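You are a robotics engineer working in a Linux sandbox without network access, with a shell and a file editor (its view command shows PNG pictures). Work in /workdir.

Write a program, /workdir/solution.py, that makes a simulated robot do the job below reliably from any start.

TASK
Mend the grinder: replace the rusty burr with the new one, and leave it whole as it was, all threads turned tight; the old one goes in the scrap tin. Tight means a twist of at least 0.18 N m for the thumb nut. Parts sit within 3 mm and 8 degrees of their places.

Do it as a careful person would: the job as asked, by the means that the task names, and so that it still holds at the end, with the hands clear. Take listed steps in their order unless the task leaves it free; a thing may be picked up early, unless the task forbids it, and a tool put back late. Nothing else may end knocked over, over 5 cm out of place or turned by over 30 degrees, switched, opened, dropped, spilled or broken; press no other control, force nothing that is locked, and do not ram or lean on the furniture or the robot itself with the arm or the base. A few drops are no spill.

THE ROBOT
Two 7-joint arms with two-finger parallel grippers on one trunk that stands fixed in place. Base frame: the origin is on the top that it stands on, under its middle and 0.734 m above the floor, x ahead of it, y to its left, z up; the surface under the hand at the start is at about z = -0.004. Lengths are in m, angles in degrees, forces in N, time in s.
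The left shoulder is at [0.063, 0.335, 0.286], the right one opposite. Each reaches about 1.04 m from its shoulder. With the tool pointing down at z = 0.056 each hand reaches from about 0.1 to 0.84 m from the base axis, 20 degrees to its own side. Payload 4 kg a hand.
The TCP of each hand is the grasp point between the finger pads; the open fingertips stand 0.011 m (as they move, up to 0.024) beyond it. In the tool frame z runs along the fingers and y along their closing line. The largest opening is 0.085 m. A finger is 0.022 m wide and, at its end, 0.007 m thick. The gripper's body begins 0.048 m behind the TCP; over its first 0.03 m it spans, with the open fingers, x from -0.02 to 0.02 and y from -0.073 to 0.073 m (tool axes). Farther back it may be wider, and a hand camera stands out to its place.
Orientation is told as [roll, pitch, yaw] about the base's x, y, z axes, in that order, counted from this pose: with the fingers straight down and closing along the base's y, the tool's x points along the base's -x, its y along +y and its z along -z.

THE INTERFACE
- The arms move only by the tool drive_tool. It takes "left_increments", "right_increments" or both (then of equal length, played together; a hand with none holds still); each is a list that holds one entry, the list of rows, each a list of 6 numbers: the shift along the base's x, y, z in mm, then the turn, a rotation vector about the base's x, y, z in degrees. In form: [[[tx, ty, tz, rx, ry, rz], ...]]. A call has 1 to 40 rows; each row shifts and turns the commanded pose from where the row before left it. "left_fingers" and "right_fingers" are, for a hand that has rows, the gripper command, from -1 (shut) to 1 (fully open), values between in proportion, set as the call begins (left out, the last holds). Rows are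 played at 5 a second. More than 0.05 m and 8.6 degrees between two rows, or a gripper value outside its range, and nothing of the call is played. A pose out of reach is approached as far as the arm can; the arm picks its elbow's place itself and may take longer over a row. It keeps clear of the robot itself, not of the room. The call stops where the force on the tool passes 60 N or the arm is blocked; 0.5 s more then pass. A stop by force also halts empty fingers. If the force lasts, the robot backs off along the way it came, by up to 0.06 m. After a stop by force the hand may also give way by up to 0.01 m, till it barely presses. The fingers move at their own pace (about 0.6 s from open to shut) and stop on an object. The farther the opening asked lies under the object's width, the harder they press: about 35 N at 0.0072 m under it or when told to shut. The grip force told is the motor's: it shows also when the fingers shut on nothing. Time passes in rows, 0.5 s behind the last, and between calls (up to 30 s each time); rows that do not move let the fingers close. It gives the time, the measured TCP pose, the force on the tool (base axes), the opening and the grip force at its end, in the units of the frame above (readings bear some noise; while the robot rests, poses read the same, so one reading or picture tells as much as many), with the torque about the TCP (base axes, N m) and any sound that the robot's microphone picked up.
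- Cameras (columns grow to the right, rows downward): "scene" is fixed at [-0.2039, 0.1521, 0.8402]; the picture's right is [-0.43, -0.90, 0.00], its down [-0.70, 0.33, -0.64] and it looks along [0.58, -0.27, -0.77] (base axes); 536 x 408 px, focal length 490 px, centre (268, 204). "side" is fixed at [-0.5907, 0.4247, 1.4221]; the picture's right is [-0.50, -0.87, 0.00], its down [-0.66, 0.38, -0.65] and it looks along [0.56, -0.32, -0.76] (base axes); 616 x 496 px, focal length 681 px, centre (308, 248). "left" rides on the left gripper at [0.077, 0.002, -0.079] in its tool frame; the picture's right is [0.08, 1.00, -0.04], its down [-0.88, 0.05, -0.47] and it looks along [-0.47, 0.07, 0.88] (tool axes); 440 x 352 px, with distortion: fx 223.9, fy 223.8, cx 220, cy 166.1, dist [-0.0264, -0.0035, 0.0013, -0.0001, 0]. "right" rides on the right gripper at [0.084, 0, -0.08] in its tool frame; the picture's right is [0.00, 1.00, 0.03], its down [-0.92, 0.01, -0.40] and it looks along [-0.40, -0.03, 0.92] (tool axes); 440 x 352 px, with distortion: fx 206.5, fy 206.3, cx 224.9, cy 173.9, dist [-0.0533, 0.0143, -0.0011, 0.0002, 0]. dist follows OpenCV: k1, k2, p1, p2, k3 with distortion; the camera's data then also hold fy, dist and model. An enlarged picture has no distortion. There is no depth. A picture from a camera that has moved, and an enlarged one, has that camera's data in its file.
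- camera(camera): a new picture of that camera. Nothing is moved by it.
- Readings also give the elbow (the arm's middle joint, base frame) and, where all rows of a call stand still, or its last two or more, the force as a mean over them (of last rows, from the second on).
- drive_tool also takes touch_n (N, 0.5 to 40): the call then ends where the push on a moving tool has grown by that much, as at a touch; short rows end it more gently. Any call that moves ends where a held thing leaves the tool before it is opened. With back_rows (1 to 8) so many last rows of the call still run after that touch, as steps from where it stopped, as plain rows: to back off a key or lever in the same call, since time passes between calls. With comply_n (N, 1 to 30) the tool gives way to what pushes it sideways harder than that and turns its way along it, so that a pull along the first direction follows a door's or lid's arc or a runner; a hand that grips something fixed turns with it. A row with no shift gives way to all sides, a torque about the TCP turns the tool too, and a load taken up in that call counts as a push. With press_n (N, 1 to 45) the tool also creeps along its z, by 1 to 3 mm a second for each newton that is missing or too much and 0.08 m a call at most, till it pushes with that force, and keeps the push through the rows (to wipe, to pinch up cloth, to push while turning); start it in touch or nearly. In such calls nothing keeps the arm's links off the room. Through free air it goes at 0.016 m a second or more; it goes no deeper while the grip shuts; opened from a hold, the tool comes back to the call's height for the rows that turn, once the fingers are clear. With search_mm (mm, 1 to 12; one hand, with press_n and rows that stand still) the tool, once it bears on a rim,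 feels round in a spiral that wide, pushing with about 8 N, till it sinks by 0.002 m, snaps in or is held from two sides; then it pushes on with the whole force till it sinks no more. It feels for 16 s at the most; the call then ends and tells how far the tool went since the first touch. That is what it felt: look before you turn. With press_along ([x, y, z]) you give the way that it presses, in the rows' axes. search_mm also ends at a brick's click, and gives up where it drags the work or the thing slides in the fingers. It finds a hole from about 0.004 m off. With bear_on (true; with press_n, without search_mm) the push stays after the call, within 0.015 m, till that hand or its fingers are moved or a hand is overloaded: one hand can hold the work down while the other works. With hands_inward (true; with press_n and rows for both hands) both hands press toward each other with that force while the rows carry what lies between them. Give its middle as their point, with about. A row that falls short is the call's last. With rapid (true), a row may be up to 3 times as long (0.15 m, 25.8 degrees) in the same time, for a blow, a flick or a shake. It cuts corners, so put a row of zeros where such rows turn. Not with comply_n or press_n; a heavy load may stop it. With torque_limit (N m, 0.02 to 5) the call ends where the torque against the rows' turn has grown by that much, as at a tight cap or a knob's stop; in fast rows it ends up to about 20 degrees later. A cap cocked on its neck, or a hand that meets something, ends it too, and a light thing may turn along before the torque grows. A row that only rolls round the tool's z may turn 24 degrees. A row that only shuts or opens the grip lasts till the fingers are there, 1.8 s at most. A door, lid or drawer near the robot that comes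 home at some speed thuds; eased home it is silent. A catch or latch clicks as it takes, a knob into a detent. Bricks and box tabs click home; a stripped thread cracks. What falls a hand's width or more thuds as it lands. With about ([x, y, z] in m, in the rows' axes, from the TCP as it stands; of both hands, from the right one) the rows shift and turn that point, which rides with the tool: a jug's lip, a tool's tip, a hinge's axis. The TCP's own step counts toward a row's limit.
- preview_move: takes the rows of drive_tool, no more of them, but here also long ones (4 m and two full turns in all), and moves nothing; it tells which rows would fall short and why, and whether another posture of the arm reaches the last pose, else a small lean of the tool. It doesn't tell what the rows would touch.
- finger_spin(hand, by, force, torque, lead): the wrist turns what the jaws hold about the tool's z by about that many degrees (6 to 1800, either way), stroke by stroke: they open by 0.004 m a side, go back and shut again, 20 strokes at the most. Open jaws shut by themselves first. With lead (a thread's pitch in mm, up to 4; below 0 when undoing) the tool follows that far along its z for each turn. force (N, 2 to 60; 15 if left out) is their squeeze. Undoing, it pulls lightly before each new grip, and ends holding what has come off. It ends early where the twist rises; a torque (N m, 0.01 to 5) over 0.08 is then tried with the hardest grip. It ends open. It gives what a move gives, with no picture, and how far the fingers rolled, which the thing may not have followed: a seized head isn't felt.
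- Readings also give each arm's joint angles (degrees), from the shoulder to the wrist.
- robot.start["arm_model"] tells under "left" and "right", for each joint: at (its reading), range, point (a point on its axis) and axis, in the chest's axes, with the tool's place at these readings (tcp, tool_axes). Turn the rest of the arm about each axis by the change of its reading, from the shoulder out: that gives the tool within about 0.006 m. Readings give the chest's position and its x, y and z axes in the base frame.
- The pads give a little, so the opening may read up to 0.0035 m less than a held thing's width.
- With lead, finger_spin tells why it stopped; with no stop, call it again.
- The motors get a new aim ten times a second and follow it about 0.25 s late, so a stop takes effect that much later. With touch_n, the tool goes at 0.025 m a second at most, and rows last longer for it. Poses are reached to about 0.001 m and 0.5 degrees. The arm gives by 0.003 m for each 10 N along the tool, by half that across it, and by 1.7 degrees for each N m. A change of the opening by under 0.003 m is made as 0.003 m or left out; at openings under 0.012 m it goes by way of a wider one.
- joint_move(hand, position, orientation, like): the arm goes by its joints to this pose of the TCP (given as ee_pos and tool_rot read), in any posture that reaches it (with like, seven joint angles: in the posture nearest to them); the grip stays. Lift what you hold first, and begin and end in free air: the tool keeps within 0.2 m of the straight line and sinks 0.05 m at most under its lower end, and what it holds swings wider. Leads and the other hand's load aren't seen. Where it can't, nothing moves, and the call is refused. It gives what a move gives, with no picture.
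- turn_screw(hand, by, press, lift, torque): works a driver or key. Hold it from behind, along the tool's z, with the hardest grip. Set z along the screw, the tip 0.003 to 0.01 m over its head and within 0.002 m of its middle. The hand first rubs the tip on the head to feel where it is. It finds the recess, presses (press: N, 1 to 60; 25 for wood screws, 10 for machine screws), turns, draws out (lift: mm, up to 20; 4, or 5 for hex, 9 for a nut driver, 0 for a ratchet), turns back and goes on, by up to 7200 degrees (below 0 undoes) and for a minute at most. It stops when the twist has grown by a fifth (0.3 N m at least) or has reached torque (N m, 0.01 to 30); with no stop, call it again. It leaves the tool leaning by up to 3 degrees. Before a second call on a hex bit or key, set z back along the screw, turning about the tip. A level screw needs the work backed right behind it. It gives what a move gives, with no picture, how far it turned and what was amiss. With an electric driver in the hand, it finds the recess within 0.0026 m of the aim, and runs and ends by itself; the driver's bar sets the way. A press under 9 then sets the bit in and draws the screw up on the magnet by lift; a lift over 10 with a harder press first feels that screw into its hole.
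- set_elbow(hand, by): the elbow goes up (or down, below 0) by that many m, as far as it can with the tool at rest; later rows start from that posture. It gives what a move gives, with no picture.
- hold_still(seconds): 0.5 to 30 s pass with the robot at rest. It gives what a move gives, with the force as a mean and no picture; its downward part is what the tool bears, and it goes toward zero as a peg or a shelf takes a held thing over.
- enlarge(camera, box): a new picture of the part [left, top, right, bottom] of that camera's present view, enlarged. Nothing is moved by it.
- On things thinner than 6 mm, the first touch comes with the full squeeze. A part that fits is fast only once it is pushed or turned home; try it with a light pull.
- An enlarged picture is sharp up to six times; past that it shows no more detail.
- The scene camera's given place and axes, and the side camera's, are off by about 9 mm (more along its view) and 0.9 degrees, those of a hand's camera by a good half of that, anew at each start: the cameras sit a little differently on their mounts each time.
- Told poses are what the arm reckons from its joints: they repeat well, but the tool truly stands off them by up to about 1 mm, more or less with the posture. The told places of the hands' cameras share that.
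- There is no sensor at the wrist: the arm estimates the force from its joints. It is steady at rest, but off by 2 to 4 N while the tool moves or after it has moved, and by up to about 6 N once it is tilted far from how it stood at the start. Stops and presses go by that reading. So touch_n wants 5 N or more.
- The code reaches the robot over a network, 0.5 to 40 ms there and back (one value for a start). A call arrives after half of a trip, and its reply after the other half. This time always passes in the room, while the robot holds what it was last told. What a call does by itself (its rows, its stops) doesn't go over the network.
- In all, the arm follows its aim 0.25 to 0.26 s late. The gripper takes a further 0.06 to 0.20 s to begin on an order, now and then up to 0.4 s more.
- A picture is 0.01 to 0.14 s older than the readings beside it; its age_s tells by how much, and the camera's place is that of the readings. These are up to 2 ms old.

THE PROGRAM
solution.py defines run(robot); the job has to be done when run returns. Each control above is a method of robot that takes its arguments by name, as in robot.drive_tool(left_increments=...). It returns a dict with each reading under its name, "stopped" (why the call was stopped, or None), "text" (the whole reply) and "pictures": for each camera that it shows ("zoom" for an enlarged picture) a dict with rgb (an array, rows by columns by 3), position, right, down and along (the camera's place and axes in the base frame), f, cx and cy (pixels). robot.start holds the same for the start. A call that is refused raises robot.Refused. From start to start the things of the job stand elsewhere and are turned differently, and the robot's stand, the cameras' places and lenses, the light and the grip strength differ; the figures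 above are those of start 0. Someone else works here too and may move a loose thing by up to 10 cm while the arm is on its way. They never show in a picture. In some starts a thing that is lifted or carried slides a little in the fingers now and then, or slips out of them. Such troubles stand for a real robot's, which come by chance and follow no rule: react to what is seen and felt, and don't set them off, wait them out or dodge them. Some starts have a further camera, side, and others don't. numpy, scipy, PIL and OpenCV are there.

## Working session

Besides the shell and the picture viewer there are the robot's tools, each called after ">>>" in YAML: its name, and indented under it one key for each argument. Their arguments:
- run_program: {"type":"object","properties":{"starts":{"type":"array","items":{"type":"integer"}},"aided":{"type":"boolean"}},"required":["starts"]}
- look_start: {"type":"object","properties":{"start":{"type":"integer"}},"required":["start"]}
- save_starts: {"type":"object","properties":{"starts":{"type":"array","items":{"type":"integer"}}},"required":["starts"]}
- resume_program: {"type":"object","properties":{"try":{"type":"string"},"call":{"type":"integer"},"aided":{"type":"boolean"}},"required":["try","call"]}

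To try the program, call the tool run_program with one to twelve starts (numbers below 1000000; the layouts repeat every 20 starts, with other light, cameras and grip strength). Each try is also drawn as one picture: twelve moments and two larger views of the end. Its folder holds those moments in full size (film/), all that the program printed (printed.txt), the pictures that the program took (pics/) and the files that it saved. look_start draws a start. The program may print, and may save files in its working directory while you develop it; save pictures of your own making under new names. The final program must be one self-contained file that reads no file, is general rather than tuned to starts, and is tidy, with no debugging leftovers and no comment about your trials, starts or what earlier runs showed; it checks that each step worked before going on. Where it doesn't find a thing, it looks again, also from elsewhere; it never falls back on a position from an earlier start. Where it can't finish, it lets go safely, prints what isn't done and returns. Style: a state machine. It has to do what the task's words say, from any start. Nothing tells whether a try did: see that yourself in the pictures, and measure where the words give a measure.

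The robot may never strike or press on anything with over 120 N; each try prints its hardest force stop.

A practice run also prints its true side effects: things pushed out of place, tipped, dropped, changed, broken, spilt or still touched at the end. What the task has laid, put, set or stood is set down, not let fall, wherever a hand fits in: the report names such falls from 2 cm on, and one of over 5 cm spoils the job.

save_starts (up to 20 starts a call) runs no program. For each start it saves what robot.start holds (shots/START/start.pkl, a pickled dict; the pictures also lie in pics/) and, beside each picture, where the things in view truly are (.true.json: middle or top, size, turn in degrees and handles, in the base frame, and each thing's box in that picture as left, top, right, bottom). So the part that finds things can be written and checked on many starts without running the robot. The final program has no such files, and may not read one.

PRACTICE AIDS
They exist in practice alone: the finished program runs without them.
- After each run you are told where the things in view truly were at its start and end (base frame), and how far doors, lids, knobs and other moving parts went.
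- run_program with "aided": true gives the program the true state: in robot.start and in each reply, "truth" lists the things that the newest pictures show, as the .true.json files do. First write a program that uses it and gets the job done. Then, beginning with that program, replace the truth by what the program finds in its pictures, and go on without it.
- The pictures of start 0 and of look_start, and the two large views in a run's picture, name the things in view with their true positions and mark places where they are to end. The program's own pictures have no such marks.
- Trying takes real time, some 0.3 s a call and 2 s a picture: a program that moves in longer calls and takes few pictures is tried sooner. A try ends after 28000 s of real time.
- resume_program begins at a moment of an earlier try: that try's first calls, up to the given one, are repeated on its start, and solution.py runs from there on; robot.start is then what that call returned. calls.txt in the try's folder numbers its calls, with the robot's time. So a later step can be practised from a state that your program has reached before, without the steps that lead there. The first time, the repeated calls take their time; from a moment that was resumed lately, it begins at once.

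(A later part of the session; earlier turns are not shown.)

```bash
cd /workdir && cat src/50_job.py
```

```text
# ---------------------------------------------------------------- the bench

# Places to look over the table from, for the left hand: x, y, z, yaw and pitch.
LOOKOUTS = (((0.47, 0.22, 0.43, 180, 28), (0.42, 0.20, 0.42, 180, 0), (0.18, 0.06, 0.43, 145, 0)),
            ((0.36, 0.42, 0.42, 195, 15), (0.62, 0.06, 0.40, 165, 35), (0.30, 0.00, 0.42, 110, 10)))
HOVER = 0.055
TIN_FLOOR = 0.004
TIPPING_PITCH = -35  # held so, and each time by another of its spokes, the hopper can be tipped out
COLLAR = 0.0075  # the height of the ring round the shaft on the grinder's case


class Bench:
    """What is where, and how the hands get there and see it.  One arm works while the other is idle."""

    def __init__(self, robot):
        self.robot = robot
        self.arm, self.idle = Arm(robot, "left"), Arm(robot, "right")
        self.parts = self.nut, self.crank, self.hopper, self.old, self.new = grinder_parts()
        self.new.place, self.new.palettes, self.new.stray = "table", [palette(np.array(STEEL))], np.inf
        self.views, self.backdrop = [], 0.0
        self.base, self.case = Body(BASE, pose()), Body(CASE, pose())
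        self.known, self.tin, self.table = [Limb(STAND, pose())], None, -0.005
        self.grasp = self.stroke = None
        self.tippings = 6  # how often the hopper may still be tipped out
        self.tried, self.misses = [], []  # the spots looked at and the grips tried since the last one that held

    # what is where

    @property
    def held(self):
        return next((part for part in self.parts if part.place == "hand"), None)

    @property
    def missing(self):
        return next((part for part in self.parts if part.place == "lost"), None)

    @property
    def held_frame(self):
        return self.arm.tool @ inverse(self.grasp.tool)

    def holding(self):
        """Whether the fingers are on the held part: not shut on nothing, nor on the shaft."""
        over_shaft = norm((carry(self.arm.tool, Z * PAD) - self.base.at)[:2]) < 0.018
        return self.held is not None and self.arm.opening > (self.grasp.width - 0.0035 if over_shaft else 0.002)

    def load(self):
        """Points of the held part, in the tool frame."""
        return self.held.moved(inverse(self.grasp.tool)).corners()[::3] if self.held else ()

    def grinder(self):
        return [self.base, self.case, *(part for part in self.parts if part.place == "grinder")]

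    def seat(self, part):
        return upright(self.base.at + Z * part.seat * part.scale, part.seat_yaw)

    def over_seat(self, part):
        return (self.held_frame if part is self.held else part.frame)[2, 3] - self.seat(part)[2, 3]

    def clearing(self, part):
        """How far a part rises from its seat till it is off the shaft."""
        return (SHAFT_TOP - part.seat) * part.scale

    def hover(self, part):
        return max(HOVER, self.clearing(part) - 0.02) if part.place == "grinder" else HOVER

    def floor(self, at):
        """The place that lies under a point, and its height."""
        if self.case.holds(np.r_[at[:2], self.case.top - 0.01]):
            return "case", self.case.top + COLLAR * (norm((at - self.base.at)[:2]) < 0.032)
        if self.tin.distance(np.r_[at[:2], self.tin.at[2]]) < 1e-6:
            return "tin", self.table + TIN_FLOOR
        return "table", self.table

    def obstacles(self, *without):
        without = [*without, *(part for part in self.parts if part.place in ("hand", "lost"))]
        return [body for body in self.known if body not in without] + self.idle.bodies()

    def hiding(self, body):
        """What may stand between a hand's camera and a body."""
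        others = [other for other in self.grinder() if other is not body and other in self.known]
        return others + [self.held.moved(self.held_frame)] if self.held not in (None, body) else others

    def stand_grinder(self, hopper):
        """Place the whole grinder by its hopper."""
        for body in (self.base, self.case, *self.parts):
            body.scale = hopper.scale
        self.base.frame = upright(hopper.at - Z * self.hopper.seat * hopper.scale, self.crank.seat_yaw)
        self.case.frame = self.base.frame
        for part in self.grinder()[2:]:
            part.frame = self.seat(part)

    # getting about

    def park(self):
        """Take the working arm up and out to its own side, and unwind it."""
        arm = self.arm
        arm.follow(straight(arm.aim, shifted(arm.aim, Z * (arm.home - arm.aim)[2, 3]), 0.015))
        try:
            arm.stow()
        except self.robot.Refused:
            arm.follow(arm.way_to(arm.home, self.obstacles(), self.load()))
            arm.stow()

    def travel(self, goal):
        """Go to a pose.  With a load, the arm takes the long way round to unwind only if it has to."""
        if self.arm.wound or self.arm.bent_back and not self.held:
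            self.park()
        self.arm.travel(goal, self.obstacles(), self.load())

    def reach(self, goal):
        """Travel to a pose if there is a way; tell whether there is."""
        with contextlib.suppress(NoWay):
            self.travel(goal)
            return True
        return False

    def use(self, arm):
        """Put the working arm away if it is the other one's turn."""
        if arm is not self.arm:
            self.travel(self.arm.home)
            self.arm, self.idle = self.idle, self.arm

    def use_better(self, merit, enough):
        """Change arms if the working one's merit is not enough and the other's is greater."""
        if merit(self.arm) < enough:
            self.use(max((self.arm, self.idle), key=merit))

    def stand_off(self, goal, back):
        """Go near a pose: so far short of it that the camera sees past the load what lies under it."""
        level = upright((0, 0, 0), heading(goal))
        tools = [shifted(goal, carry(level, [back * part, aside, 0]))
                 for part in (1, 0.5, 0) for aside in (-0.03, 0.03)]
        merits = self.arm.merit(tools, 0, self.arm.opening, self.obstacles(*self.grinder()))
        self.travel(tools[np.minimum(merits, 0.3).argmax()])

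    def best_view(self, arm, body, yaws=span(150, 15), pitch=0.0, height=0.09, screens=()):
        """The best tool pose to see a body from, past the screens, and its merit.  Where room is short,
        it is a little aside."""
        top, asides = np.r_[body.middle[:2], body.top + height], grid([0, -0.04], [0, -0.06, 0.06], [0])
        tools = [tool_pose(top, arm.easy_yaw(top) + yaw, pitch) @ pose(aside) for aside in asides for yaw in yaws]
        merits = arm.merit(tools, 0, 0.085, self.obstacles())
        merits[len(yaws):] = np.minimum(merits, 0.22 + 0.01 * merits)[len(yaws):]
        rays = np.linspace(body.middle, [carry(tool, arm.lens.eye) for tool in tools], 60)[4:]
        merits /= 1 + np.any([screen.holds(rays).any(0) for screen in screens], 0)
        return tools[merits.argmax()], merits.max()

    def visit(self, body):
        """Bring a camera close over a body; tell whether one gets there."""
        for pitch, height, least in ((20, 0.04, 0.6), (0, 0.05, 0.6), (20, 0.10, 0.6),
                                     (0, 0.05, 0.1), (20, 0.10, 0.1), (0, 0.15, 0.1)):
            for arm in (self.arm, self.idle):
                tool, merit = self.best_view(arm, body, pitch=pitch, height=height, screens=self.obstacles())
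                if merit > least:
                    self.use(arm)
                    arm.jaws(0.085)
                    if self.reach(tool):
                        return True
        return False

    def access(self, arm, part, place, tools, opening, gap=GAP):
        """The merit of each tool pose for taking a part from a place or for putting it there."""
        rise = max(self.clearing(part) + 0.015, HOVER) if place == "grinder" else HOVER
        near = {"grinder": self.grinder(), "case": [self.case]}.get(place, [])
        return arm.merit(tools, rise, opening, self.obstacles(part, *near), gap)

    def takes(self, arm, part, grasps, gap=GAP):
        """The merit of each grasp for taking a part.  It has none if something else would lie between the
        fingers as well, and little if it is like one that has just failed."""
        tools, openings = part.frame @ [grasp.tool for grasp in grasps], np.array([grasp.opening for grasp in grasps])
        merits = np.zeros(len(grasps))
        for opening in set(openings):
            merits[openings == opening] = self.access(arm, part, part.place, tools[openings == opening], opening, gap)
        for body in self.obstacles(part):
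            if part.place != "grinder" and body.distance(part.middle) < part.radius + 0.03:
                between = grid([0], span(0.5, 0.025), (0.008, 0.016, 0.024))
                points = np.array([carry(tool, between * [1, opening, 1]) for tool, opening in zip(tools, openings)])
                merits[body.holds(points).any(1)] = 0
        for miss in self.misses:
            unlike = norm(np.cross(tools[:, :3, 1], miss[:3, 1])) + norm((tools - miss)[:, :3, 3]) / 0.03
            merits *= np.clip(unlike, 0.05, 1)
        return merits

    def best_grasp(self, arm, part, goal):
        """The grasp that best serves for taking the part and for putting it down, and its merit."""
        if part is self.hopper and self.missing and not part.fallen:
            grasps = [part.grasp(30 + 120 * self.tippings + yaw, TIPPING_PITCH) for yaw in span(30, 10)]
            merits = self.takes(arm, part, grasps) * (1 - abs(span(0.3, 0.1)))
            if merits.max() > 0.15:
                return grasps[merits.argmax()], merits.max()
        if part.fallen:
            worths, grasps = zip((0, part.grasp(0)), *part.turn_overs(self.floor(part.middle)[1]))
        else:
            grasps = [part.grasp(yaw) for yaw in part.yaws]
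        tools, opening = np.array([grasp.tool for grasp in grasps]), grasps[0].opening
        take = self.takes(arm, part, grasps)
        if part.fallen:
            merits = np.sqrt(np.clip(take / 0.6, 0, 1)) * worths
        elif goal == "table":
            merits = take
        else:
            put = self.access(arm, part, goal, (self.tin.frame if goal == "tin" else self.seat(part)) @ tools, opening)
            merits = np.minimum(take, np.maximum(put if part.period else put.max(), 0.01)) + 0.01 * take
        if merits.max() < 0.005 and part.place != "grinder":
            return self.best_pinch(arm, part)
        return grasps[merits.argmax()], merits.max()

    def best_pinch(self, arm, part):
        """The best rough grasp of a part that lies too near something, and its small merit.  The fingers
        feel their way down, so that a close fit is worth a try."""
        worths, grasps = zip((0, part.grasp(0)), *part.pinches(self.floor(part.middle)[1]))
        merits = 0.008 * np.clip(self.takes(arm, part, grasps, -0.012), 0, 0.6) * worths
        return grasps[merits.argmax()], merits.max()

    def best_put(self, at, place):
        """The best pose for the held part to be set down in at a point, and its merit."""
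        arm, grasp = self.arm, self.grasp
        frames = np.array([upright(at, yaw) @ grasp.rest for yaw in range(0, 360, 15)])
        merits = np.min([self.access(arm, self.held, place, frames @ tool, grasp.opening)
                         for tool in (grasp.tool, grasp.tool @ grasp.retreat)], 0)
        if place == "table":
            gaps = arm.room(frames @ grasp.tool, grasp.opening, self.obstacles(), self.load())
            merits = np.minimum(merits, (gaps - 0.01) / 0.04)
        if tilt_of(grasp.rest) > 30:
            next_grasps = [[tool_pose(at + Z * 0.04, bearing(way * frame[:3, 2]), pitch) for frame in frames]
                           for way, pitch in ((-1, -30), (1, 50))]
            regrasp = np.max([self.access(arm, self.held, place, tools, grasp.opening) for tools in next_grasps], 0)
            merits = np.minimum(merits, np.maximum(regrasp, 0.1 * merits))
        return frames[merits.argmax()], merits.max()

    def clear_spots(self, shared, beyond=0.0):
        """Points on clear table, the best first: among the other things or, ahead of the robot, that far
        beyond them, and if shared, in reach of both arms."""
        bodies, arms = self.obstacles(), (self.arm, self.idle)[:1 + shared]
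        feet = np.vstack([body.corners()[body.corners()[:, 2] < 0.02] for body in bodies if body in self.known])
        table = cv2.convexHull(feet[:, :2].astype(np.float32))
        spots = self.base.at + grid(span(0.45, 0.02), span(0.45, 0.02), [0])
        inside = np.array([cv2.pointPolygonTest(table, spot[:2].tolist(), True) for spot in spots])
        inside += beyond * (spots[:, 0] > 0.2)
        gap = np.min([body.distance(spots + Z * up) for body in bodies for up in (0.01, 0.16)], 0)
        stretch = np.max([abs(norm((spots - arm.shoulder)[:, :2]) - 0.48) for arm in arms], 0)
        cost = (norm(spots - self.base.at) + 4 * np.maximum(stretch, 0.1) - 6 * np.minimum(gap, 0.11)
                - 2 * np.minimum(inside, 0.08) + 9 * (inside < 0.03))
        return spots[np.argsort(cost)[:180:3]]

    def reach_free_spot(self, shared):
        """Carry the held part over clear table; give the pose that it can be set down in there."""
        found = []
        for beyond, least in ((0, 0.25), (0.12, 0)):
            for spot in self.clear_spots(shared, beyond):
                found.append(self.best_put(spot, "table"))
                if found[-1][1] > 0.7 and self.reach(shifted(found[-1][0] @ self.grasp.tool, Z * 0.045)):
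                    return found[-1][0]
            for frame, merit in sorted(found, key=lambda entry: -entry[1])[:15]:
                if merit > least and self.reach(shifted(frame @ self.grasp.tool, Z * 0.045)):
                    return frame
        raise Trouble(f"there is no room to put the {self.held.name} down")

    def best_sweep(self):
        """The clear spot over which the held part can be tipped farthest, and the tool's poses for that."""
        part, grasp, bodies, load, found = self.held, self.grasp, self.obstacles(), self.load(), []
        pitch = np.degrees(np.arcsin(grasp.tool[2, 0]))
        leans = [part.resting(turn(grasp.tool[:3, 1], tilt)) for tilt in np.linspace(0, 78 - pitch, 18)]
        for spot, yaw in itertools.product(self.clear_spots(shared=True)[::2], range(0, 360, 15)):
            tools = upright(spot + Z * 0.027, yaw) @ leans @ grasp.tool
            merits = np.minimum.accumulate(self.arm.merit(tools, 0, grasp.width, bodies, load=load))
            found.append((np.sum(merits[merits > 0.15] + 2), spot, tools[:max(1, np.sum(merits > 0.15))]))
        return max(found, key=lambda entry: entry[0])[1:]

    def best_stroke(self):
        """The least and the greatest yaw between which the hand can turn the nut freely."""
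        for half, least, length in ((100, 0.25, 120), (140, 0.25, 60), (140, 0, 30), (140, -0.25, 30)):
            yaws = self.arm.easy_yaw(self.base.at) + span(half, 10)
            grasps = [self.nut.grasp(yaw) for yaw in yaws]
            tools = [upright(self.seat(self.nut)[:3, 3]) @ grasp.tool for grasp in grasps]
            merits = self.access(self.arm, self.nut, "grinder", tools, grasps[0].opening)
            runs = [[yaw for yaw, _ in run]
                    for clear, run in itertools.groupby(zip(yaws, merits), lambda entry: entry[1] > least) if clear]
            longest = max(runs, key=len, default=[0])
            if longest[-1] - longest[0] > length - 1:
                return longest[0], longest[-1]
        raise Trouble("there is no room to turn the nut")

    # seeing

    def tour(self, lookouts):
        """Take each hand in turn to the lookouts; pause at each."""
        for arm in (self.arm, self.idle):
            self.use(arm)
            for *at, yaw, pitch in lookouts:
                if self.reach(tool_pose(arm.mirror * at, arm.mirror[1] * yaw, pitch)):
                    yield arm

    def prowl(self, body):
        """Look round where a body last was, and then over the whole table; pause after each look."""
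        for yaws, height in (((0, -30, 30, -60, 60), 0.24), ((-90, -60, -120), 0.30), ((90, 60, 120), 0.30)):
            tool, merit = self.best_view(self.arm, body, yaws, 5, self.table + height - body.top)
            if merit > 0 and self.reach(tool):
                yield self.arm.look_round()
        if not self.held:
            for arm in self.tour(LOOKOUTS[0] + LOOKOUTS[1]):
                yield arm.look_round()

    def candidates(self, views, body, foot, scales=(1,)):
        """Where in the views the body may stand with its foot at that height, the likeliest first."""
        found, distinct = [], []
        for view in views:
            edges = np.clip(np.hypot(*view.slopes) / (8 * view.grain) - 1, 0, 3) * view.free_of(self.obstacles())
            for spot in hot_spots(view, edges / 2, foot + 0.65 * (body.top - body.bottom), 0.7 * body.radius, 6):
                for scale in scales:
                    trial = Body(body.shape, upright([*spot[:2], foot]), body.scale * scale)
                    found.append((view.slide(trial, 0.6 * body.radius), trial))
        for score, trial in sorted(found, key=lambda entry: -entry[0]):
            if score > 0.2 and all(norm(trial.at - other.at) > 0.03 for other in distinct):
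                distinct.append(trial)
        return distinct[:4]

    def likeness(self, view, part):
        """For each pixel, how likely it is from its colour to belong to a part."""
        own = np.mean(part.palettes, 0)
        return (own / (own + self.backdrop + palette(view.colours) + 1e-4))[tints(view.colours)]

    def recognise(self, part, at, closely):
        """How a part best lies near a point: gives it, the share of its edges that are seen, and its contrast.
        Of lies that match alike, the expected one wins, and else the one that accounts for more edges."""
        half = 0.007 + 0.4 * part.radius if closely else 0.8 * part.radius
        at, others, found = np.r_[at[:2], self.floor(at)[1]], self.hiding(part), []
        view = self.arm.look(Body([Bar((0, 0, 0), (0, 0, part.radius / MM))], pose(at)), part.radius + half)
        likeness, free = self.likeness(view, part), view.free_of(self.obstacles(self.tin, self.case, self.base))
        guesses = [(part.lying(at, lie), 0.08 * (lie in part.lies)) for lie in part.lies + part.leans * closely]
        for bodies, odds in guesses + [([part.moved(part.frame)], 0.14)] * (part.place != "lost"):
            body = view.best_of(bodies, half, others)
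            share = view.fit(body, np.diag([0.002, 0.002, MM]), np.diag([1.5, 1.5, 4]), others)
            odds += 0.25 * np.log(len(body.edges(view.eye)[0]) + 1)
            found.append((share + contrast(likeness, view.covered([body]), free) + odds, body, share))
        _, body, share = max(found, key=lambda entry: entry[0])
        if closely:
            body, share = view.tip_about(body, others)
        return body, share, contrast(likeness, view.covered([body]), free) * (not self.case.holds(body.middle))

    def correct_lie(self, part):
        """See whether a doubtful part clearly lies otherwise than it seemed to; tell whether it does."""
        if part.doubtful and part.place != "grinder":
            seen, share, _ = self.recognise(part, part.middle, closely=False)
            if share > LIKELY and seen.frame[:3, 2] @ part.frame[:3, 2] < 0.85:
                part.settle(seen.frame)
                return True
        return False

    def find_on_shaft(self, part):
        seen = part.moved(shifted(self.seat(part), Z * self.clearing(part)))
        if norm((part.at - seen.at)[:2]) > 0.09 or not self.untried(seen) or not self.visit(seen):
            return False
        seen.frame, others = shifted(self.seat(part), Z * 0.011), self.hiding(part)
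        view = self.arm.look(seen, 0.025)
        trials = [seen.moved(seen.frame @ upright((0, 0, 0), yaw)) for yaw in span(part.period / 2, 4)]
        seen = view.best_of(trials, 0.013, others, [Z])
        share = view.fit(seen, np.diag([0.3 * MM, 0.3 * MM, 0.002]), np.diag([2, 2, 3]), others)
        if share > LIKELY + 0.1 and norm((seen.at - self.base.at)[:2]) < 0.004:
            part.place, part.frame = "grinder", upright(seen.at, yaw_of(seen.frame))
        return part.place == "grinder"

    def likely_spots(self, views, part):
        """Places on the table, in the tin and on the grinder's case that have a part's colours."""
        spots, up, radius = [], 0.4 * part.radius, min(0.7 * part.radius, 0.025)
        for view in views:
            likeness = self.likeness(view, part) * view.free_of(self.obstacles(self.tin, self.case, self.base))
            spots += hot_spots(view, likeness * view.free_of([self.case, self.base]), self.table + up, radius, 3)
            spots += [spot for spot in hot_spots(view, likeness, self.case.top + up, radius, 3)
                      if self.floor(spot)[0] == "case"][:2]
        return [spot for n, spot in enumerate(spots) if all(norm(spot - other) > 0.02 for other in spots[:n])]

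    def untried(self, body):
        """Whether a body's spot has not been tried since the last grip; from now on it has."""
        self.tried.append(body.middle)
        return all(norm(body.middle - spot) > 0.015 for spot in self.tried[:-1])

    def find_loose(self, part):
        """Look for a part round where it was, whether it stands, lies or leans on something."""
        for views in self.prowl(part):
            self.sight_tin(views)
            found = [self.recognise(part, spot, closely=False)
                     for spot in self.likely_spots(views, part) if norm((spot - part.at)[:2]) < part.stray]
            for guess, _, colour in sorted(found, key=lambda entry: -sum(entry[1:])):
                if colour > DISTINCT and self.untried(guess):
                    visited = self.visit(guess)
                    body, share, colour = self.recognise(part, guess.middle, closely=True)
                    if share > LIKELY and colour > DISTINCT and share + colour > SURE:
                        part.place = self.floor(body.middle)[0]
                        part.settle(body.frame)
                        return True
                    if not visited:
                        self.tried.pop()
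        self.tried.clear()
        part.stray += 0.08
        return False

    def sight(self, body, half=0.006, loose=0.5 * MM, lean=0.0, yaws=(0,)):
        """Measure a body that should be near its pose; give the pose found, or None."""
        view, others = self.arm.look(body, half + 0.008), self.hiding(body)
        trials = [body.moved(turned(body.frame, Z * yaw, body.at)) for yaw in yaws]
        seen = view.best_of(trials, half, others, (X, Y, Z) if loose > MM else (X, Y))
        if body is self.hopper and not body.fallen:
            spokes = [Body(SPOKES, turned(seen.frame, Z * yaw, seen.at), body.scale) for yaw in span(60, 3)]
            seen.frame = upright(seen.at, yaw_of(view.best_of(spokes, MM, others).frame))
        share = view.fit(seen, np.diag([0.002, 0.002, loose]), np.diag([lean, lean, 3 * (len(yaws) > 1)]), others)
        if share <= LIKELY:
            return None
        if body in self.parts:
            body.learn_colours(view, seen.frame)
        return seen.frame

    def sight_part(self, part, half=0.006):
        """Measure a part that should be near its pose; tell whether it is."""
        on_shaft = part.place == "grinder"
        frame = self.sight(part, half, loose=0.002 if on_shaft and part is self.nut else 0.5 * MM,
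                           lean=3 * (part.fallen or on_shaft and part is self.crank),
                           yaws=span(12 * (part.fallen or part.period > 0), 3))
        if frame is not None:
            part.settle(frame)
        return frame is not None

    def sight_grinder(self):
        """Measure where the shaft stands, by the hopper or else by the bare base."""
        marker = self.hopper if self.hopper.place == "grinder" else self.base
        for half in (0.006, 0.03, 0.1):
            frame = self.sight(marker, half)
            if frame is not None:
                break
        else:
            raise Trouble("the grinder is not to be seen")
        by = (frame[:3, 3] - marker.at) * [1, 1, 0]
        for body in self.grinder():
            body.frame = shifted(body.frame, by)
        if norm(by) > 0.008:
            raise Trouble("the grinder has moved")

    def sight_tin(self, views):
        """Measure where the tin stands; tell whether it is seen."""
        tin = find_tin(views, self.table)
        if tin:
            self.known[self.known.index(self.tin)] = self.tin = tin
        return tin is not None

    def in_tin(self, part):
        """Whether the tin's red floor is seen all round a part."""
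        view = self.arm.look(part, 0.02)
        ring = np.r_[part.middle[:2], part.bottom] + [0.027 * turn(Z, yaw)[:, 0] for yaw in range(0, 360, 10)]
        covered, shown = view.sample(view.covered([part, *view.fingers]), ring)
        clear = shown & (covered == 0)
        return view.sample(coloured(view, self.tin.colour), ring)[0][clear].sum() > 0.6 * clear.sum()

    def sight_in_hand(self):
        """Measure how the held part sits in the fingers: much as before, unless it has clearly slid.
        Tell whether it is seen."""
        part, tool = self.held, self.arm.tool
        (ahead, across, along), pads = tool[:3, :3].T, carry(tool, Z * PAD)
        view, others, found = self.arm.look(part.moved(self.held_frame), 0.014), self.hiding(part), []
        for lean, half, trust in ((0, 1.5 * MM, 1), (18, 0.008, 0.78)):
            trials = [part.moved(turned(self.held_frame, across * angle, pads)) for angle in span(lean, 3)]
            seen = view.best_of(trials, half, others, (0.4 * ahead, Z))
            turns = [0.15 * ahead, 50 * part.radius * across, 3 * (part.period > 0) * seen.frame[:3, 2]]
            share = view.fit(seen, 0.5 * MM * np.array([ahead, 0.5 * across, along]), turns, others)
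            found.append((trust * share, seen))
        share, seen = max(found, key=lambda entry: entry[0])
        if share > LIKELY:
            self.grasp.tool = inverse(seen.frame) @ tool
            part.learn_colours(view, seen.frame)
        return share > LIKELY

    def landmarks(self):
        """Copies of the measured bodies that the working hand can see well."""
        marker = self.hopper if self.hopper.place == "grinder" else self.base
        loose = sorted((part for part in self.parts if part.place == "table"), key=lambda part: -part.top)
        return (body.moved(body.frame) for body in (marker, *loose) if self.best_view(self.arm, body)[1] > 0.2)

    def calibrate(self, body, sized=True):
        """Look at a body from several sides, to correct the working hand's camera."""
        arm, views, left = self.arm, [], np.array([90, 75, 105, 60, 120, 45])
        arm.jaws(0.085)
        for yaws, pitch, height in (((0, -15, 15, -45, 45), 0, 0.17), (-left, 0, 0.10),
                                    ((0, -15, 15, -45, 45, -90, 90), 28, 0.12), (left, 0, 0.10), (left, 0, 0.15)):
            for yaw in yaws:
                tool, merit = self.best_view(arm, body, [yaw], pitch, height)
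                if merit > 0.15 and self.reach(tool):
                    views.append(arm.look(body, 0.03))
                    break
        mark = Z * 0.7 * body.moved(pose()).top / body.scale
        arm.calibrated = len(views) > 2 and calibrate(views, body, mark, sized) < MM
        if not arm.calibrated:
            arm.fix[:] = 0
        return arm.calibrated
```

```bash
cd /workdir && sed -n 1,420p src/60_states.py
```

```text
# ---------------------------------------------------------------- the state machine

TIGHT = 0.18  # N m


class Job(Bench):
    """Each state is a method that returns the next one.  steps lists the parts and where they have to go."""

    def __init__(self, robot):
        super().__init__(robot)
        self.steps = [(self.nut, "table"), (self.crank, "table"), (self.hopper, "table"), (self.old, "tin"),
                      (self.new, "grinder"), (self.hopper, "grinder"), (self.crank, "grinder"), (self.nut, "grinder")]
        self.setbacks = self.effort = 0

    def run(self):
        state = self.start
        while state:
            try:
                state = state()
            except (Trouble, ValueError, self.robot.Refused) as trouble:
                print("Setback:", trouble)
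                self.setbacks += 1
                state = self.recover
            self.effort += 1
            if state and (self.setbacks > 10 or self.effort > 90):
                state = self.give_up

    @property
    def part(self):
        return self.steps[0][0]

    @property
    def goal(self):
        return self.steps[0][1]

    def start(self):
        for _ in range(2):
            self.arm, self.idle = self.idle, self.arm
            self.arm.jaws(0.085)
            self.park()
        return self.survey

    def survey(self):
        """Look over the table, and find the leaflet and the tin."""
        for arm in self.tour(LOOKOUTS[self.setbacks % 2]):
            self.views += arm.look_round()
            arm.white[:] = white_of([view for view in self.views if view.white is arm.white])
        self.backdrop = np.mean([palette(view.colours) for view in self.views], 0)
        leaflet, self.tin = find_leaflet(self.views, self.table), find_tin(self.views, self.table)
        self.known[1:] = [body for body in (leaflet, self.tin) if body]
        if not self.tin:
            raise Trouble("the scrap tin is not to be seen")
        return self.measure

    def measure(self):
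        """Measure the grinder closely, and with it the table's height and the hand's camera; find the new burr."""
        for hopper in self.candidates(self.views, self.hopper, self.table + self.hopper.seat, (0.95, 1, 1.05)):
            self.stand_grinder(hopper)
            self.use_better(lambda arm: self.best_grasp(arm, self.hopper, "table")[1], 0.9)
            if self.calibrate(hopper, sized=False):
                break
        else:
            raise Trouble("the grinder is not to be seen")
        self.stand_grinder(hopper)
        self.table = self.base.at[2]
        self.sight_tin(self.views)
        cranks = [self.crank.moved(upright(self.crank.at, yaw)) for yaw in span(180, 2)]
        self.crank.frame = self.arm.look(self.nut, 0.085).best_of(cranks, MM, [self.nut, self.hopper]).frame
        self.known += self.grinder()
        for part in (self.crank, self.hopper):
            if not self.sight_part(part, 0.002):
                raise Trouble(f"the {part.name} is not to be seen")
            part.seat_yaw = yaw_of(part.frame)
        self.stand_grinder(hopper)
        burrs = self.candidates(self.views, self.new, self.table)
        self.new.frame, self.new.place = (burrs[0].frame, "table") if burrs else (self.tin.frame, "lost")
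        if burrs:
            sharpest = max(self.views, key=lambda view: view.match(self.new, np.zeros((1, 3)), MM)[0])
            self.new.learn_colours(sharpest, self.new.frame)
        self.known.append(self.new)
        return self.approach

    def approach(self):
        """Bring the better placed hand over the next part, and see just where that is."""
        part = self.part
        if part.place == "lost":
            return self.search
        self.use_better(lambda arm: self.best_grasp(arm, part, self.goal)[1], 0.3)
        if not self.arm.calibrated and not any(map(self.calibrate, self.landmarks())):
            part.place = part.place if part.place == "grinder" else "lost"
            raise Trouble(f"the {self.arm.side} hand's camera could not be checked")
        self.grasp, merit = self.best_grasp(self.arm, part, self.goal)
        if merit <= 0:
            return self.postpone
        if part is self.nut and part.place == "grinder":
            self.stroke = self.best_stroke()
            self.grasp = part.grasp(self.stroke[0] - yaw_of(part.frame))
        self.arm.jaws(self.grasp.opening)
        self.travel(shifted(part.frame @ self.grasp.tool, Z * self.hover(part)))
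        if part.place == "grinder":
            self.sight_grinder()
            self.sight_part(part)
        elif not self.sight_part(part, 0.018):
            return self.search
        return self.next_step if self.correct_lie(part) else self.grip

    def search(self):
        """Look for a part that is not where it was."""
        part = self.part
        part.place, part.doubtful = "lost", True
        if self.find_on_shaft(part):
            return self.approach
        return self.next_step if self.find_loose(part) else self.postpone

    def postpone(self):
        """A part cannot be seen or reached: move others first, as it may lie in or under one of them."""
        part = self.part
        if part.place == "grinder":
            raise Trouble(f"the {part.name} is out of reach")
        part.place = "lost"
        covers = [cover for cover in (self.crank, self.hopper) if cover.place == "grinder"]
        if self.goal != "grinder" and self.steps[1][0].place == "grinder":
            self.steps[:2] = self.steps[1], self.steps[0]
        elif self.tippings and covers and norm((part.at - self.base.at)[:2]) < 0.08:
            self.steps[:0] = [(other, "table") for other in (*covers, part)] + [(c, "grinder") for c in covers[::-1]]
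        elif self.tippings and self.hopper.place == "table":
            self.steps.insert(0, (self.hopper, "table"))
        else:
            self.setbacks += 1
            raise Trouble(f"the {part.name} cannot be seen or reached")
        return self.approach

    def grip(self):
        arm, part = self.arm, self.part
        if part.place == "grinder" and part is not self.nut:
            raised = self.over_seat(part) * (self.over_seat(part) > 0.005)
            part.frame = upright(self.seat(part)[:3, 3] + Z * raised, yaw_of(part.frame))
        goal = part.frame @ self.grasp.tool
        self.misses.append(goal)
        arm.move(shifted(goal, Z * (arm.tool - goal)[2, 3]))
        if arm.feel(goal, 0.03, 9):
            if (arm.tool - goal)[2, 3] > 0.004:
                raise Trouble(f"the fingers met something on their way to the {part.name}")
            arm.rise(MM)
        self.close()
        self.tried, self.misses = [], []
        self.grasp.tool = inverse(part.frame) @ arm.tool
        if part is self.nut and part.place == "grinder":
            return self.unscrew
        part.place = "hand"
        return self.lift

    def close(self):
        self.arm.jaws(0)
        width = self.grasp.width
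        if self.arm.opening < 0.002 or abs(self.arm.opening - width) > 0.003 + 0.45 * width * self.grasp.rough:
            raise Trouble(f"the fingers missed the {self.part.name}")

    def unscrew(self):
        """Turn the nut off stroke by stroke, till it follows a light pull."""
        arm, (low, high) = self.arm, self.stroke
        turns = max(0, self.over_seat(self.nut) / THREAD_PITCH)
        start = shifted(arm.aim, -Z * THREAD_PITCH * turns)
        while turns < 16:
            arm.roll(high - low, THREAD_PITCH * (high - low) / 360)
            turns += (high - low) / 360
            arm.jaws(self.grasp.opening)
            arm.roll(low - high)
            goal = shifted(start, Z * THREAD_PITCH * min(turns, 6))
            arm.move(goal)
            self.close()
            if turns > 6.3:
                arm.feel(shifted(goal, Z * 0.005), MM)
                if (arm.tool - goal)[2, 3] > 0.0025:
                    self.nut.place = "hand"
                    return self.lift
        raise Trouble("the thumb nut does not come off")

    def lift(self):
        """Raise the part straight up, clear of the shaft if it is on it."""
        part = self.part.moved(self.held_frame)
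        on_shaft = norm((part.at - self.base.at)[:2]) < 0.03
        height = self.base.top + 0.015 if on_shaft else self.floor(part.middle)[1] + 0.04
        self.arm.rise(max(height - part.bottom, 0), touch_n=10)
        if not self.holding():
            raise Trouble(f"the {self.part.name} left the fingers")
        stands = not self.part.fallen and not self.grasp.rough
        sits_well = stands and self.sight_in_hand() and self.setbacks % 3 < 2
        if stands and self.part is self.hopper and self.missing and self.tippings:
            return self.tip_out
        return self.mount if self.goal == "grinder" and sits_well else self.set_down

    def tip_out(self):
        """Tip the hopper over, low above clear table, so that a missing part that lies in it slides out."""
        self.tippings -= 1
        spot, sweep = self.best_sweep()
        self.travel(sweep[0])
        self.missing.frame, self.missing.place = upright(spot), "table"
        self.arm.go(sweep)
        self.arm.go(sweep[::-1])
        return self.set_down

    def set_down(self):
        """Stand the part in the tin, or else on the table."""
        arm, part, place = self.arm, self.part, "table"
        if self.goal == "tin":
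            frame, merit = self.best_put(self.tin.at, "tin")
            if merit > 0:
                self.stand_off(shifted(frame @ self.grasp.tool, Z * 0.08), 0.07)
                looks = itertools.chain([[arm.look(self.tin, 0.06)]], self.prowl(self.tin))
                if not any(map(self.sight_tin, looks)):
                    raise Trouble("the scrap tin is not to be seen")
                frame, merit = self.best_put(self.tin.at + Z * TIN_FLOOR, "tin")
                place = "tin" if merit > 0 else "table"
        if place == "tin":
            self.travel(shifted(frame @ self.grasp.tool, Z * 0.045))
        else:
            frame = self.reach_free_spot(shared=self.goal != "table")
        self.sight_in_hand()
        goal = frame @ self.grasp.tool
        touched = arm.feel(shifted(goal, Z * 0.012), 0.03, 9) or arm.feel(shifted(goal, -Z * 0.015))
        if not self.holding():
            raise Trouble(f"the {part.name} left the fingers")
        if not touched or (arm.tool - goal)[2, 3] > 0.012 + 0.02 * self.grasp.rough + 0.004 * self.setbacks:
            if place == "table":  # keep off this spot from now on
                self.known.append(part.moved(shifted(frame, Z * 0.04)))
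            raise Trouble(f"the {part.name} did not come down on the {place}")
        self.let_go(place)
        return self.check

    def let_go(self, place):
        arm, part, frame = self.arm, self.part, self.held_frame
        if tilt_of(frame) < 30:
            frame = upright(frame[:3, 3], yaw_of(frame))
        part.place, part.frame = place, frame
        if place != "grinder":
            part.frame = shifted(frame, Z * (self.floor(part.middle)[1] - part.bottom))
        if abs(arm.aim[2, 1]) > 0.3:  # the lower finger needs room to open
            arm.rise(0.006)
        arm.jaws(self.grasp.opening)
        clear = arm.aim @ self.grasp.retreat
        arm.go(straight(arm.aim, clear, 0.015) + straight(clear, shifted(clear, Z * self.hover(part)), 0.015))

    def mount(self):
        """Lower the part over the shaft, down to its seat."""
        arm, part = self.arm, self.part
        if part is self.nut:
            self.stroke = self.best_stroke()
            part.seat_yaw = self.stroke[1] - heading(self.grasp.tool)
        elif not part.period:
            part.seat_yaw = yaw_of(self.best_put(self.seat(part)[:3, 3], "grinder")[0])

        def over(height):
            return shifted(self.seat(part), Z * height) @ self.grasp.tool

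        if self.access(arm, part, "grinder", [over(0)], self.grasp.opening)[0] <= 0:
            return self.set_down
        clear = self.clearing(part)
        self.stand_off(over(clear + 0.025), 0.04)
        self.sight_grinder()
        arm.move(over(clear + 0.025))
        arm.move(over(clear + 0.012))
        if not self.sight_in_hand():
            return self.set_down
        arm.move(over(clear + 0.004), 0.005)
        goal = over(-0.005)
        for attempt in range(6):
            arm.feel(goal, 0.003)
            if not self.holding():
                raise Trouble(f"the {part.name} left the fingers")
            if self.over_seat(part) < {self.nut: 0.009, self.crank: 0.005}.get(part, 0.0035):
                break
            if attempt % 2:
                arm.drive(REST, press_n=8, search_mm=3, press_along=[0, 0, -1])
                goal = shifted(goal, (arm.tool - goal)[:3, 3] * [0.8, 0.8, 0])
            else:
                arm.move(shifted(goal, Z * ((arm.tool - goal)[2, 3] + 0.003)))
        else:
            raise Trouble(f"the {part.name} does not go down the shaft")
        if part is self.nut:
            return self.start_thread
        self.let_go("grinder")
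        return self.check

    def start_thread(self):
        """Give the nut its first stroke, about its own axis, before letting go of it."""
        arm, nut, (low, high) = self.arm, self.nut, self.stroke
        nut.frame, pressed = upright(self.held_frame[:3, 3]), shifted(arm.aim, -Z * MM)
        stopped = arm.follow([turned(pressed, -Z * angle, nut.at) for angle in np.arange(0, high - low, 8)])
        nut.place = "grinder"
        if stopped:
            raise Trouble(stopped)
        arm.jaws(self.grasp.opening)
        arm.move(nut.frame @ nut.grasp(low).tool)
        return self.screw_on

    def screw_on(self):
        """Turn the nut down with a light grip, stroke by stroke, till it is seen to go no lower."""
        arm, nut, (low, high) = self.arm, self.nut, self.stroke
        feed, heights = THREAD_PITCH * (high - low) / 360, []
        recent = int(1.2 * THREAD_PITCH / feed) + 1
        while len(heights) * feed < 0.012:
            arm.roll((high - heading(arm.aim) + 30) % 360 - 30)
            if not self.sight_part(nut, 0.002):
                nut.place = "lost"
                raise Trouble("the thumb nut is not on the shaft")
            heights.append(self.over_seat(nut))
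            arm.move(upright(nut.at) @ nut.grasp(high).tool)
            if len(heights) > recent and heights[-1] < 0.002 and heights[-1 - recent] - heights[-1] < recent * feed / 2:
                return self.tighten
            if len(heights) * feed > 0.005 and min(heights) > max(heights[0] - 0.0015, 0.002):
                break
            arm.jaws(self.grasp.width - 0.004)
            arm.roll(low - high, -feed)
            arm.jaws(self.grasp.opening)
        raise Trouble("the thumb nut does not run down its thread")

    def tighten(self):
        """Twist the nut with the hardest grip.  The twist that it took is what goes when the fingers open."""
        arm, (low, high), twists = self.arm, self.stroke, [0.0]
        for _ in range(int(min(high - low, 120) / 8)):
            self.close()
            arm.roll(-8)
            loaded = arm.twist
            arm.jaws(self.grasp.opening)
            twists.append(loaded - arm.twist)
            if sorted(twists)[-2] > 1.4 * TIGHT:
                break
        if sorted(twists)[-2] < 1.1 * TIGHT:
            return self.screw_on
        print(f"The thumb nut took a twist of {sorted(twists)[-2]:.2f} N m.")
        arm.rise(HOVER)
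        return self.check

    def check(self):
        """See that the part is where it was put."""
        part = self.part
        if not self.sight_part(part, 0.006 if part.place == "grinder" else 0.012):
            return self.search
        if part.place == "grinder":
            askew = part.period and abs(wrap(yaw_of(part.frame) - part.seat_yaw)) > 5
            if askew or self.over_seat(part) > 0.006:
                raise Trouble(f"the {part.name} does not sit in its place")
        self.correct_lie(part)
        return self.next_step

    def next_step(self):
        part = self.part
        if part.place == "tin" and not self.in_tin(part):
            part.place = "table"
        if part.place == self.goal and (part.place == "tin" or not part.fallen):
            self.steps.pop(0)
            self.setbacks = self.effort = 0
        elif self.setbacks % 3 == 2:
            self.setbacks += 1
        return self.approach if self.steps else self.finish

    def recover(self):
        """After a setback: draw the hand clear, and take the step up again from where things are."""
        self.arm.drive(REST, 0 if self.held else None)  # a stop may have halted empty fingers half open
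        if not self.steps:
            return None
        if self.new not in self.known:
            return self.start
        self.part.doubtful = True
        if self.holding():
            return self.lift
        if self.held:
            self.part.frame = self.held_frame
        if self.held or self.setbacks % 3 == 0 and self.part.palettes:
            self.part.place = "lost"
        self.withdraw()
        return self.approach

    def withdraw(self):
        """Open the fingers, once they no longer pull on the shaft, and raise the hand."""
        arm = self.arm
        if 0.002 < arm.opening < 0.012:
            arm.feel(shifted(arm.aim, -Z * 0.12), 0.004, 7)
        arm.jaws(max(arm.opening, self.grasp.opening) if self.grasp else 0.085)
        arm.follow(straight(arm.aim, shifted(arm.aim, Z * np.clip(0.27 - arm.tool[2, 3], 0, 0.12)), 0.02))

    def finish(self):
        print("The grinder is mended.")
        self.travel(self.arm.home)

    def give_up(self):
        """Put down what is held, where it meets a support, and tell what is left."""
        print("Not done:", "; ".join(f"{part.name} to the {goal}" for part, goal in self.steps))
        with contextlib.suppress(Trouble, ValueError, self.robot.Refused):
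            if self.holding():
                self.lift()
                self.reach_free_spot(shared=False)
        with contextlib.suppress(self.robot.Refused):
            if self.holding():
                self.arm.feel(shifted(self.arm.aim, Z * (self.table - self.arm.aim[2, 3])), 0.005)
            self.withdraw()


def run(robot):
    Job(robot).run()
```

```bash
cd /workdir && cp solution_047.py solution.py && ls runs | tail -30 && cat dev/r2.py && cat dev/calls.py && cat src/40_parts.py
```

```text
046_start1050
046_start1051
046_start1052
046_start1057
047_start3100
047_start3101
047_start3102
047_start3103
047_start3104
047_start3105
047_start3106
047_start3107
047_start3108
047_start3109
047_start3110
047_start3111
048_start3112
048_start3113
048_start3114
048_start3115
048_start3116
048_start3117
048_start3118
048_start3119
048_start3122
048_start3125
048_start3128
048_start3131
050_start3117
050_start3125
from viz import *
d='/workdir/runs/048_start3125/pics/'
S=pickle.load(open('/workdir/shots/3125/start.pkl','rb'))
class R: start=S
arm=Arm(R,'right'); fix=arm.fix
def V(i,op):
    v=load(d+'%03d_zoom'%i,fix); tool=v.told@inverse(arm.lens.told); v.fingers=[Body(fingers(op),tool)]; v.tool=tool; return v
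hop=Body(HOPPER,upright([0.055,0.193,-0.002+.085*.975]),.975)
vs=[V(i,.085) for i in (68,74,77,79,82)]
print(calibrate(vs,hop,Z*.7*hop.moved(pose()).top/hop.scale,False),hop.at*1000,hop.scale,fix*1000)
nut,crank,*_=grinder_parts(); nut.scale=crank.scale=hop.scale; table=hop.at[2]-.085*hop.scale; print('table',table)
v=V(428,.04); nut.frame=upright(np.r_[v.tool[:2,3],table]); v.slide(nut,.01); print(v.fit(nut,np.diag([.002,.002,.0005])),nut.at*1000)
g=nut.grasp(0).tool; ims=[overlay(v,[nut],k=1)]
rng=np.random.default_rng(0); f0=fix.copy()
for t in range(24):
    fix[:]=f0+rng.normal(size=6)*[1e-4,1e-4,2e-4,3e-4,3e-4,3e-4]
    g=nut.grasp(rng.integers(24)*15).tool@pose(rng.normal(size=3)*.0004); o=''
    for i in (433,443):
        v=V(i,.0248); tool=v.tool; held=tool@inverse(g); (ahead,across,along),pads=tool[:3,:3].T,carry(tool,Z*PAD); F=[]
        for lean,half,tr in ((0,1.5*MM,1),(18,.008,.78)):
            trials=[nut.moved(turned(held,across*a,pads)) for a in span(lean,3)]
            seen=v.best_of(trials,half,(),(0.4*ahead,Z))
            share=v.fit(seen,.5*MM*np.array([ahead,.5*across,along]),[.15*ahead,50*nut.radius*across]); F.append((tr*share,seen))
            if i==443: o+=' | %.2f %s t%.1f'%(share,(inverse(tool)@seen.frame)[:3,3]*1000,tilt_of(seen.frame))
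        g=inverse(max(F,key=lambda e:e[0])[1].frame)@tool
    print(o)
import sys,glob,json,numpy as np
np.set_printoptions(precision=4,suppress=True)
d='/workdir/runs/'+sys.argv[1]
L=[l.split() for l in open(d+'/calls.txt')]
f=iter([x for x in sorted(glob.glob(d+'/pics/*.json'),key=lambda x:int(x.split('/')[-1].split('_')[0])) if '/000' not in x])
t=0;out=[]
for l in L:
    if l[3]=='enlarge':
        x=next(f); out.append(f"E{x.split('/')[-1].split('_')[0]}"+(str(np.array(json.load(open(x))['position'])) if len(sys.argv)>4 else ''))
    else: out.append(f"{l[0]}{ {'drive_tool':'d','set_elbow':'elb','joint_move':'JM'}[l[3]] }{float(l[1])-t:.1f}")
    t=float(l[1])
print(' '.join(out[int(sys.argv[2]):int(sys.argv[3])]))
# ---------------------------------------------------------------- parts

SHAFT_TOP = 0.1883  # heights on the grinder count from the table, at scale 1
THREAD_PITCH = 1.0 * MM
FALLEN = 12  # the tilt from which on a part does not count as standing


class Grasp:
    """A way to hold a part: the tool's pose in the part's frame, the width between the pads,
    and the part's pose when it is set down on the origin.  In a rough one it may turn as the fingers shut."""

    def __init__(self, tool, width, rest=pose(), rough=False):
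        self.tool, self.width, self.opening, self.rest, self.rough = tool, width, width + 0.015, rest, rough
        self.retreat = pose(-Z * 0.055 * (width > 0.04))  # the hopper's cone overhangs fingers that hold its foot


class Part(Body):
    """A part of the grinder.  Its frame lies on its axis, at its foot.

    seat is the height of its foot on the grinder.  waists are the round places (x, z, width) where
    it can be gripped.  Standing, it is gripped by the first, with the tool at that pitch and at one
    of its yaws.  It can rest at those tilts.  A lie is a turn about its x and then one about y: lies
    are those on a bare table, leans those against something.  It looks the same again after a turn
    by period (0: after any turn).  place is "grinder", "table", "case", "tin", "hand" or "lost".
    """

    yaws = range(0, 360, 15)
    leans = [(tilt, 0) for tilt in range(25, 350, 20)]

    def __init__(self, name, shape, seat, waists, tilts, pitch=0.0, period=0.0):
        super().__init__(shape, pose())
        self.name, self.seat, self.waists = name, seat * MM, np.array(waists) * MM
        self.pitch, self.period, self.tilts, self.lies = pitch, period, tilts, [(tilt, 0) for tilt in tilts]
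        self.place, self.seat_yaw, self.palettes = "grinder", 0.0, []
        self.stray = 0.3  # when it is lost, it is looked for up to this far from where it was
        self.doubtful = False  # once it has given trouble, it may lie otherwise than it seems to

    @property
    def fallen(self):
        return tilt_of(self.frame) > FALLEN

    def settle(self, frame):
        """Take over a measured pose.  Of the yaws that look alike, a standing part keeps the nearest."""
        if tilt_of(frame) <= FALLEN:
            change = wrap(yaw_of(frame) - yaw_of(self.frame), self.period) if self.period else 0
            frame = upright(frame[:3, 3], yaw_of(self.frame) + change)
        self.frame = frame

    def learn_colours(self, view, frame):
        inside = cv2.erode(view.covered([self.moved(frame)]), np.ones((5, 5))) > 0
        self.palettes.append(palette(view.colours[inside & view.free_of([])]))

    def grasp(self, yaw, pitch=0.0):
        _, height, width = self.waists[0] * self.scale
        return Grasp(tool_pose(Z * height, yaw, self.pitch + pitch, PAD), width)

    def lying(self, at, lie):
        """Copies of the part that rest on a point in that lie, turned every way."""
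        rest = self.resting(turn(Y, lie[1]) @ turn(X, lie[0]))
        yaws = np.arange(0, 360 if lie[0] % 180 else max(self.period, 1), 7.5 if self.period else 12)
        return [self.moved(upright(at, yaw) @ rest) for yaw in yaws]

    def turn_overs(self, floor):
        """Grasps of the fallen part, each with its worth: the nearer to upright it sets the part down,
        the deeper the part lies between the pads and the less the tool leans, the more."""
        axis, corners = self.frame[:3, 2], self.corners()
        yaws = bearing(axis) + np.arange(0, 360, 45 if tilt_of(self.frame) > 180 - FALLEN else 180)
        tilts = sorted({*span(24, 12), *self.tilts, *np.negative(self.tilts)}, key=abs)
        pitches = np.arange(-35, 64, 7)
        for x, z, width in self.waists * self.scale:
            across = np.outer([-1, 1], width / 2 + np.array([0.002, 0.008, 0.014])).ravel()
            pads = grid(span(0.012, 0.012), across, [0.023, 0.016, 0.008, 0, -0.02])
            balls = hand_balls(width) + [0, 0, 0, 0.005]
            balls = np.vstack([balls[balls[:, 2] < -0.02], grid([-0.011, 0.011], [0], [0.024], [MM])])
            for yaw, pitch, out, aside in grid(yaws, pitches, (0, 0.0025, 0.005), span(0.007, 0.0035)):
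                tool = tool_pose(carry(self.frame, [x, 0, z]), yaw, pitch, PAD + out) @ pose(X * aside)
                centres, way_in = carry(tool, balls[:, :3]), carry(tool, pads)[:, None] + np.linspace(0, Z * 0.05, 26)
                if (centres[:, 2] - balls[:, 3]).min() < floor or self.holds(way_in).any():
                    continue
                lean = bearing([axis[2], axis @ turn(Z, yaw)[:, 0]])
                for tilt in tilts:
                    put = pitch + wrap(tilt - lean)
                    axes = turn(tool[:3, 1], put - pitch)
                    clear = (centres @ axes[2] - balls[:, 3]).min() > (corners @ axes[2]).min()
                    if clear and pitches[0] <= put <= pitches[-1]:
                        gain = 1 - abs(tilt) / 200 if abs(tilt) < abs(lean) - 2 * FALLEN or tilt == 0 else 0.2
                        strain = (out + abs(aside) / 3) / 0.025 + ((pitch - 12) ** 2 + (put - 12) ** 2) / 140 ** 2
                        rest = self.resting(axes @ self.frame[:3, :3])
                        yield gain * (1 - strain), Grasp(inverse(self.frame) @ tool, width, rest)
                        break

    def pinches(self, floor):
        """Rough grasps from all sides, each with its worth, which serve to move the part as it lies."""
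        cells = self.middle + grid(*[span(self.radius, 0.002)] * 3)
        cells, axis, rest = cells[self.holds(cells)], self.frame[:3, 2], self.resting(self.frame[:3, :3])
        for at in (self.middle, *carry(self.frame, [(x, 0, z) for x, z, _ in self.waists * self.scale])):
            for yaw, pitch, aside in grid(range(0, 360, 15), (0, -25, 25, 50), span(0.009, 0.009)):
                tool = tool_pose(np.r_[at[:2], max(at[2], floor + 0.014)], bearing(axis) + yaw, pitch, PAD)
                tool = shifted(tool, aside * np.cross(Z, tool[:3, 1]))
                x, y, z = carry(inverse(tool), cells[:, None] - np.linspace(0, Z * 0.05, 6)).T
                between = y[(abs(x) < 0.013) & (z < 0.027)]
                if np.any((abs(x[0]) < 0.01) & (z[0] < 0.021)) and np.ptp(between) < 0.068:
                    skew = abs(wrap(yaw, 90)) * (norm(axis[:2]) if self.period < 360 else 1)
                    worth = 1 - skew / 90 - abs(pitch) / 250 - abs(aside) / 0.06
                    tool = inverse(self.frame) @ tool @ pose(Y * (between.min() + between.max()) / 2)
                    yield worth, Grasp(tool, 0.002 * round(np.ptp(between) / 0.002), rest, rough=True)


class Crank(Part):
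    yaws = 0, 180, -10, 10, 170, 190
    leans = [(180, 0), *itertools.product((0, 82, -82, 180), (-22, -11, 11, 22))]

    def __init__(self):
        super().__init__("crank", CRANK, 165, [(0, 10.5, 20), (80, 19.5, 21.5)], (0, 74, -74, 90, -90), period=360)
        self.lies.append((180, -13))

    def turn_overs(self, floor):
        """Upside down, it is taken by the hub and rolled far enough to sink on its side.  Right side
        up, it only has to be levelled."""
        tilt, yaw = tilt_of(self.frame), yaw_of(self.frame)
        if 30 < tilt < 145:
            yield from super().turn_overs(floor)
            return
        _, height, width = self.waists[0] * self.scale
        for way, roll in grid((0, 180), (-50, 50)):
            tool = tool_pose(carry(self.frame, Z * (height if tilt < 90 else 0.002)), yaw + way, 0, PAD)
            rolled = shifted(self.resting(turn(tool[:3, 0], roll) @ self.frame[:3, :3]), Z * 0.005)
            yield 1.0, Grasp(inverse(self.frame) @ tool, width, pose() if tilt < 90 else rolled)


def grinder_parts():
    burr = dict(shape=BURR, seat=85, waists=[(0, 35.5, 17.2), (0, 31, 17.2), (0, 4, 34.6)], tilts=(0, 107, 180))
    return (Part("thumb nut", NUT, 176.5, [(0, 11.3, 24.6), (0, 13, 24.6), (0, 6, 24.6)], (0, 47, 90, 180)),
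            Crank(),
            Part("hopper", HOPPER, 85, [(0, 68, 19.2), (0, 10, 49.6)], (0, 72, 145, 180), period=120),
            Part("rusty burr", pitch=30, **burr), Part("new burr", pitch=30, **burr))
```

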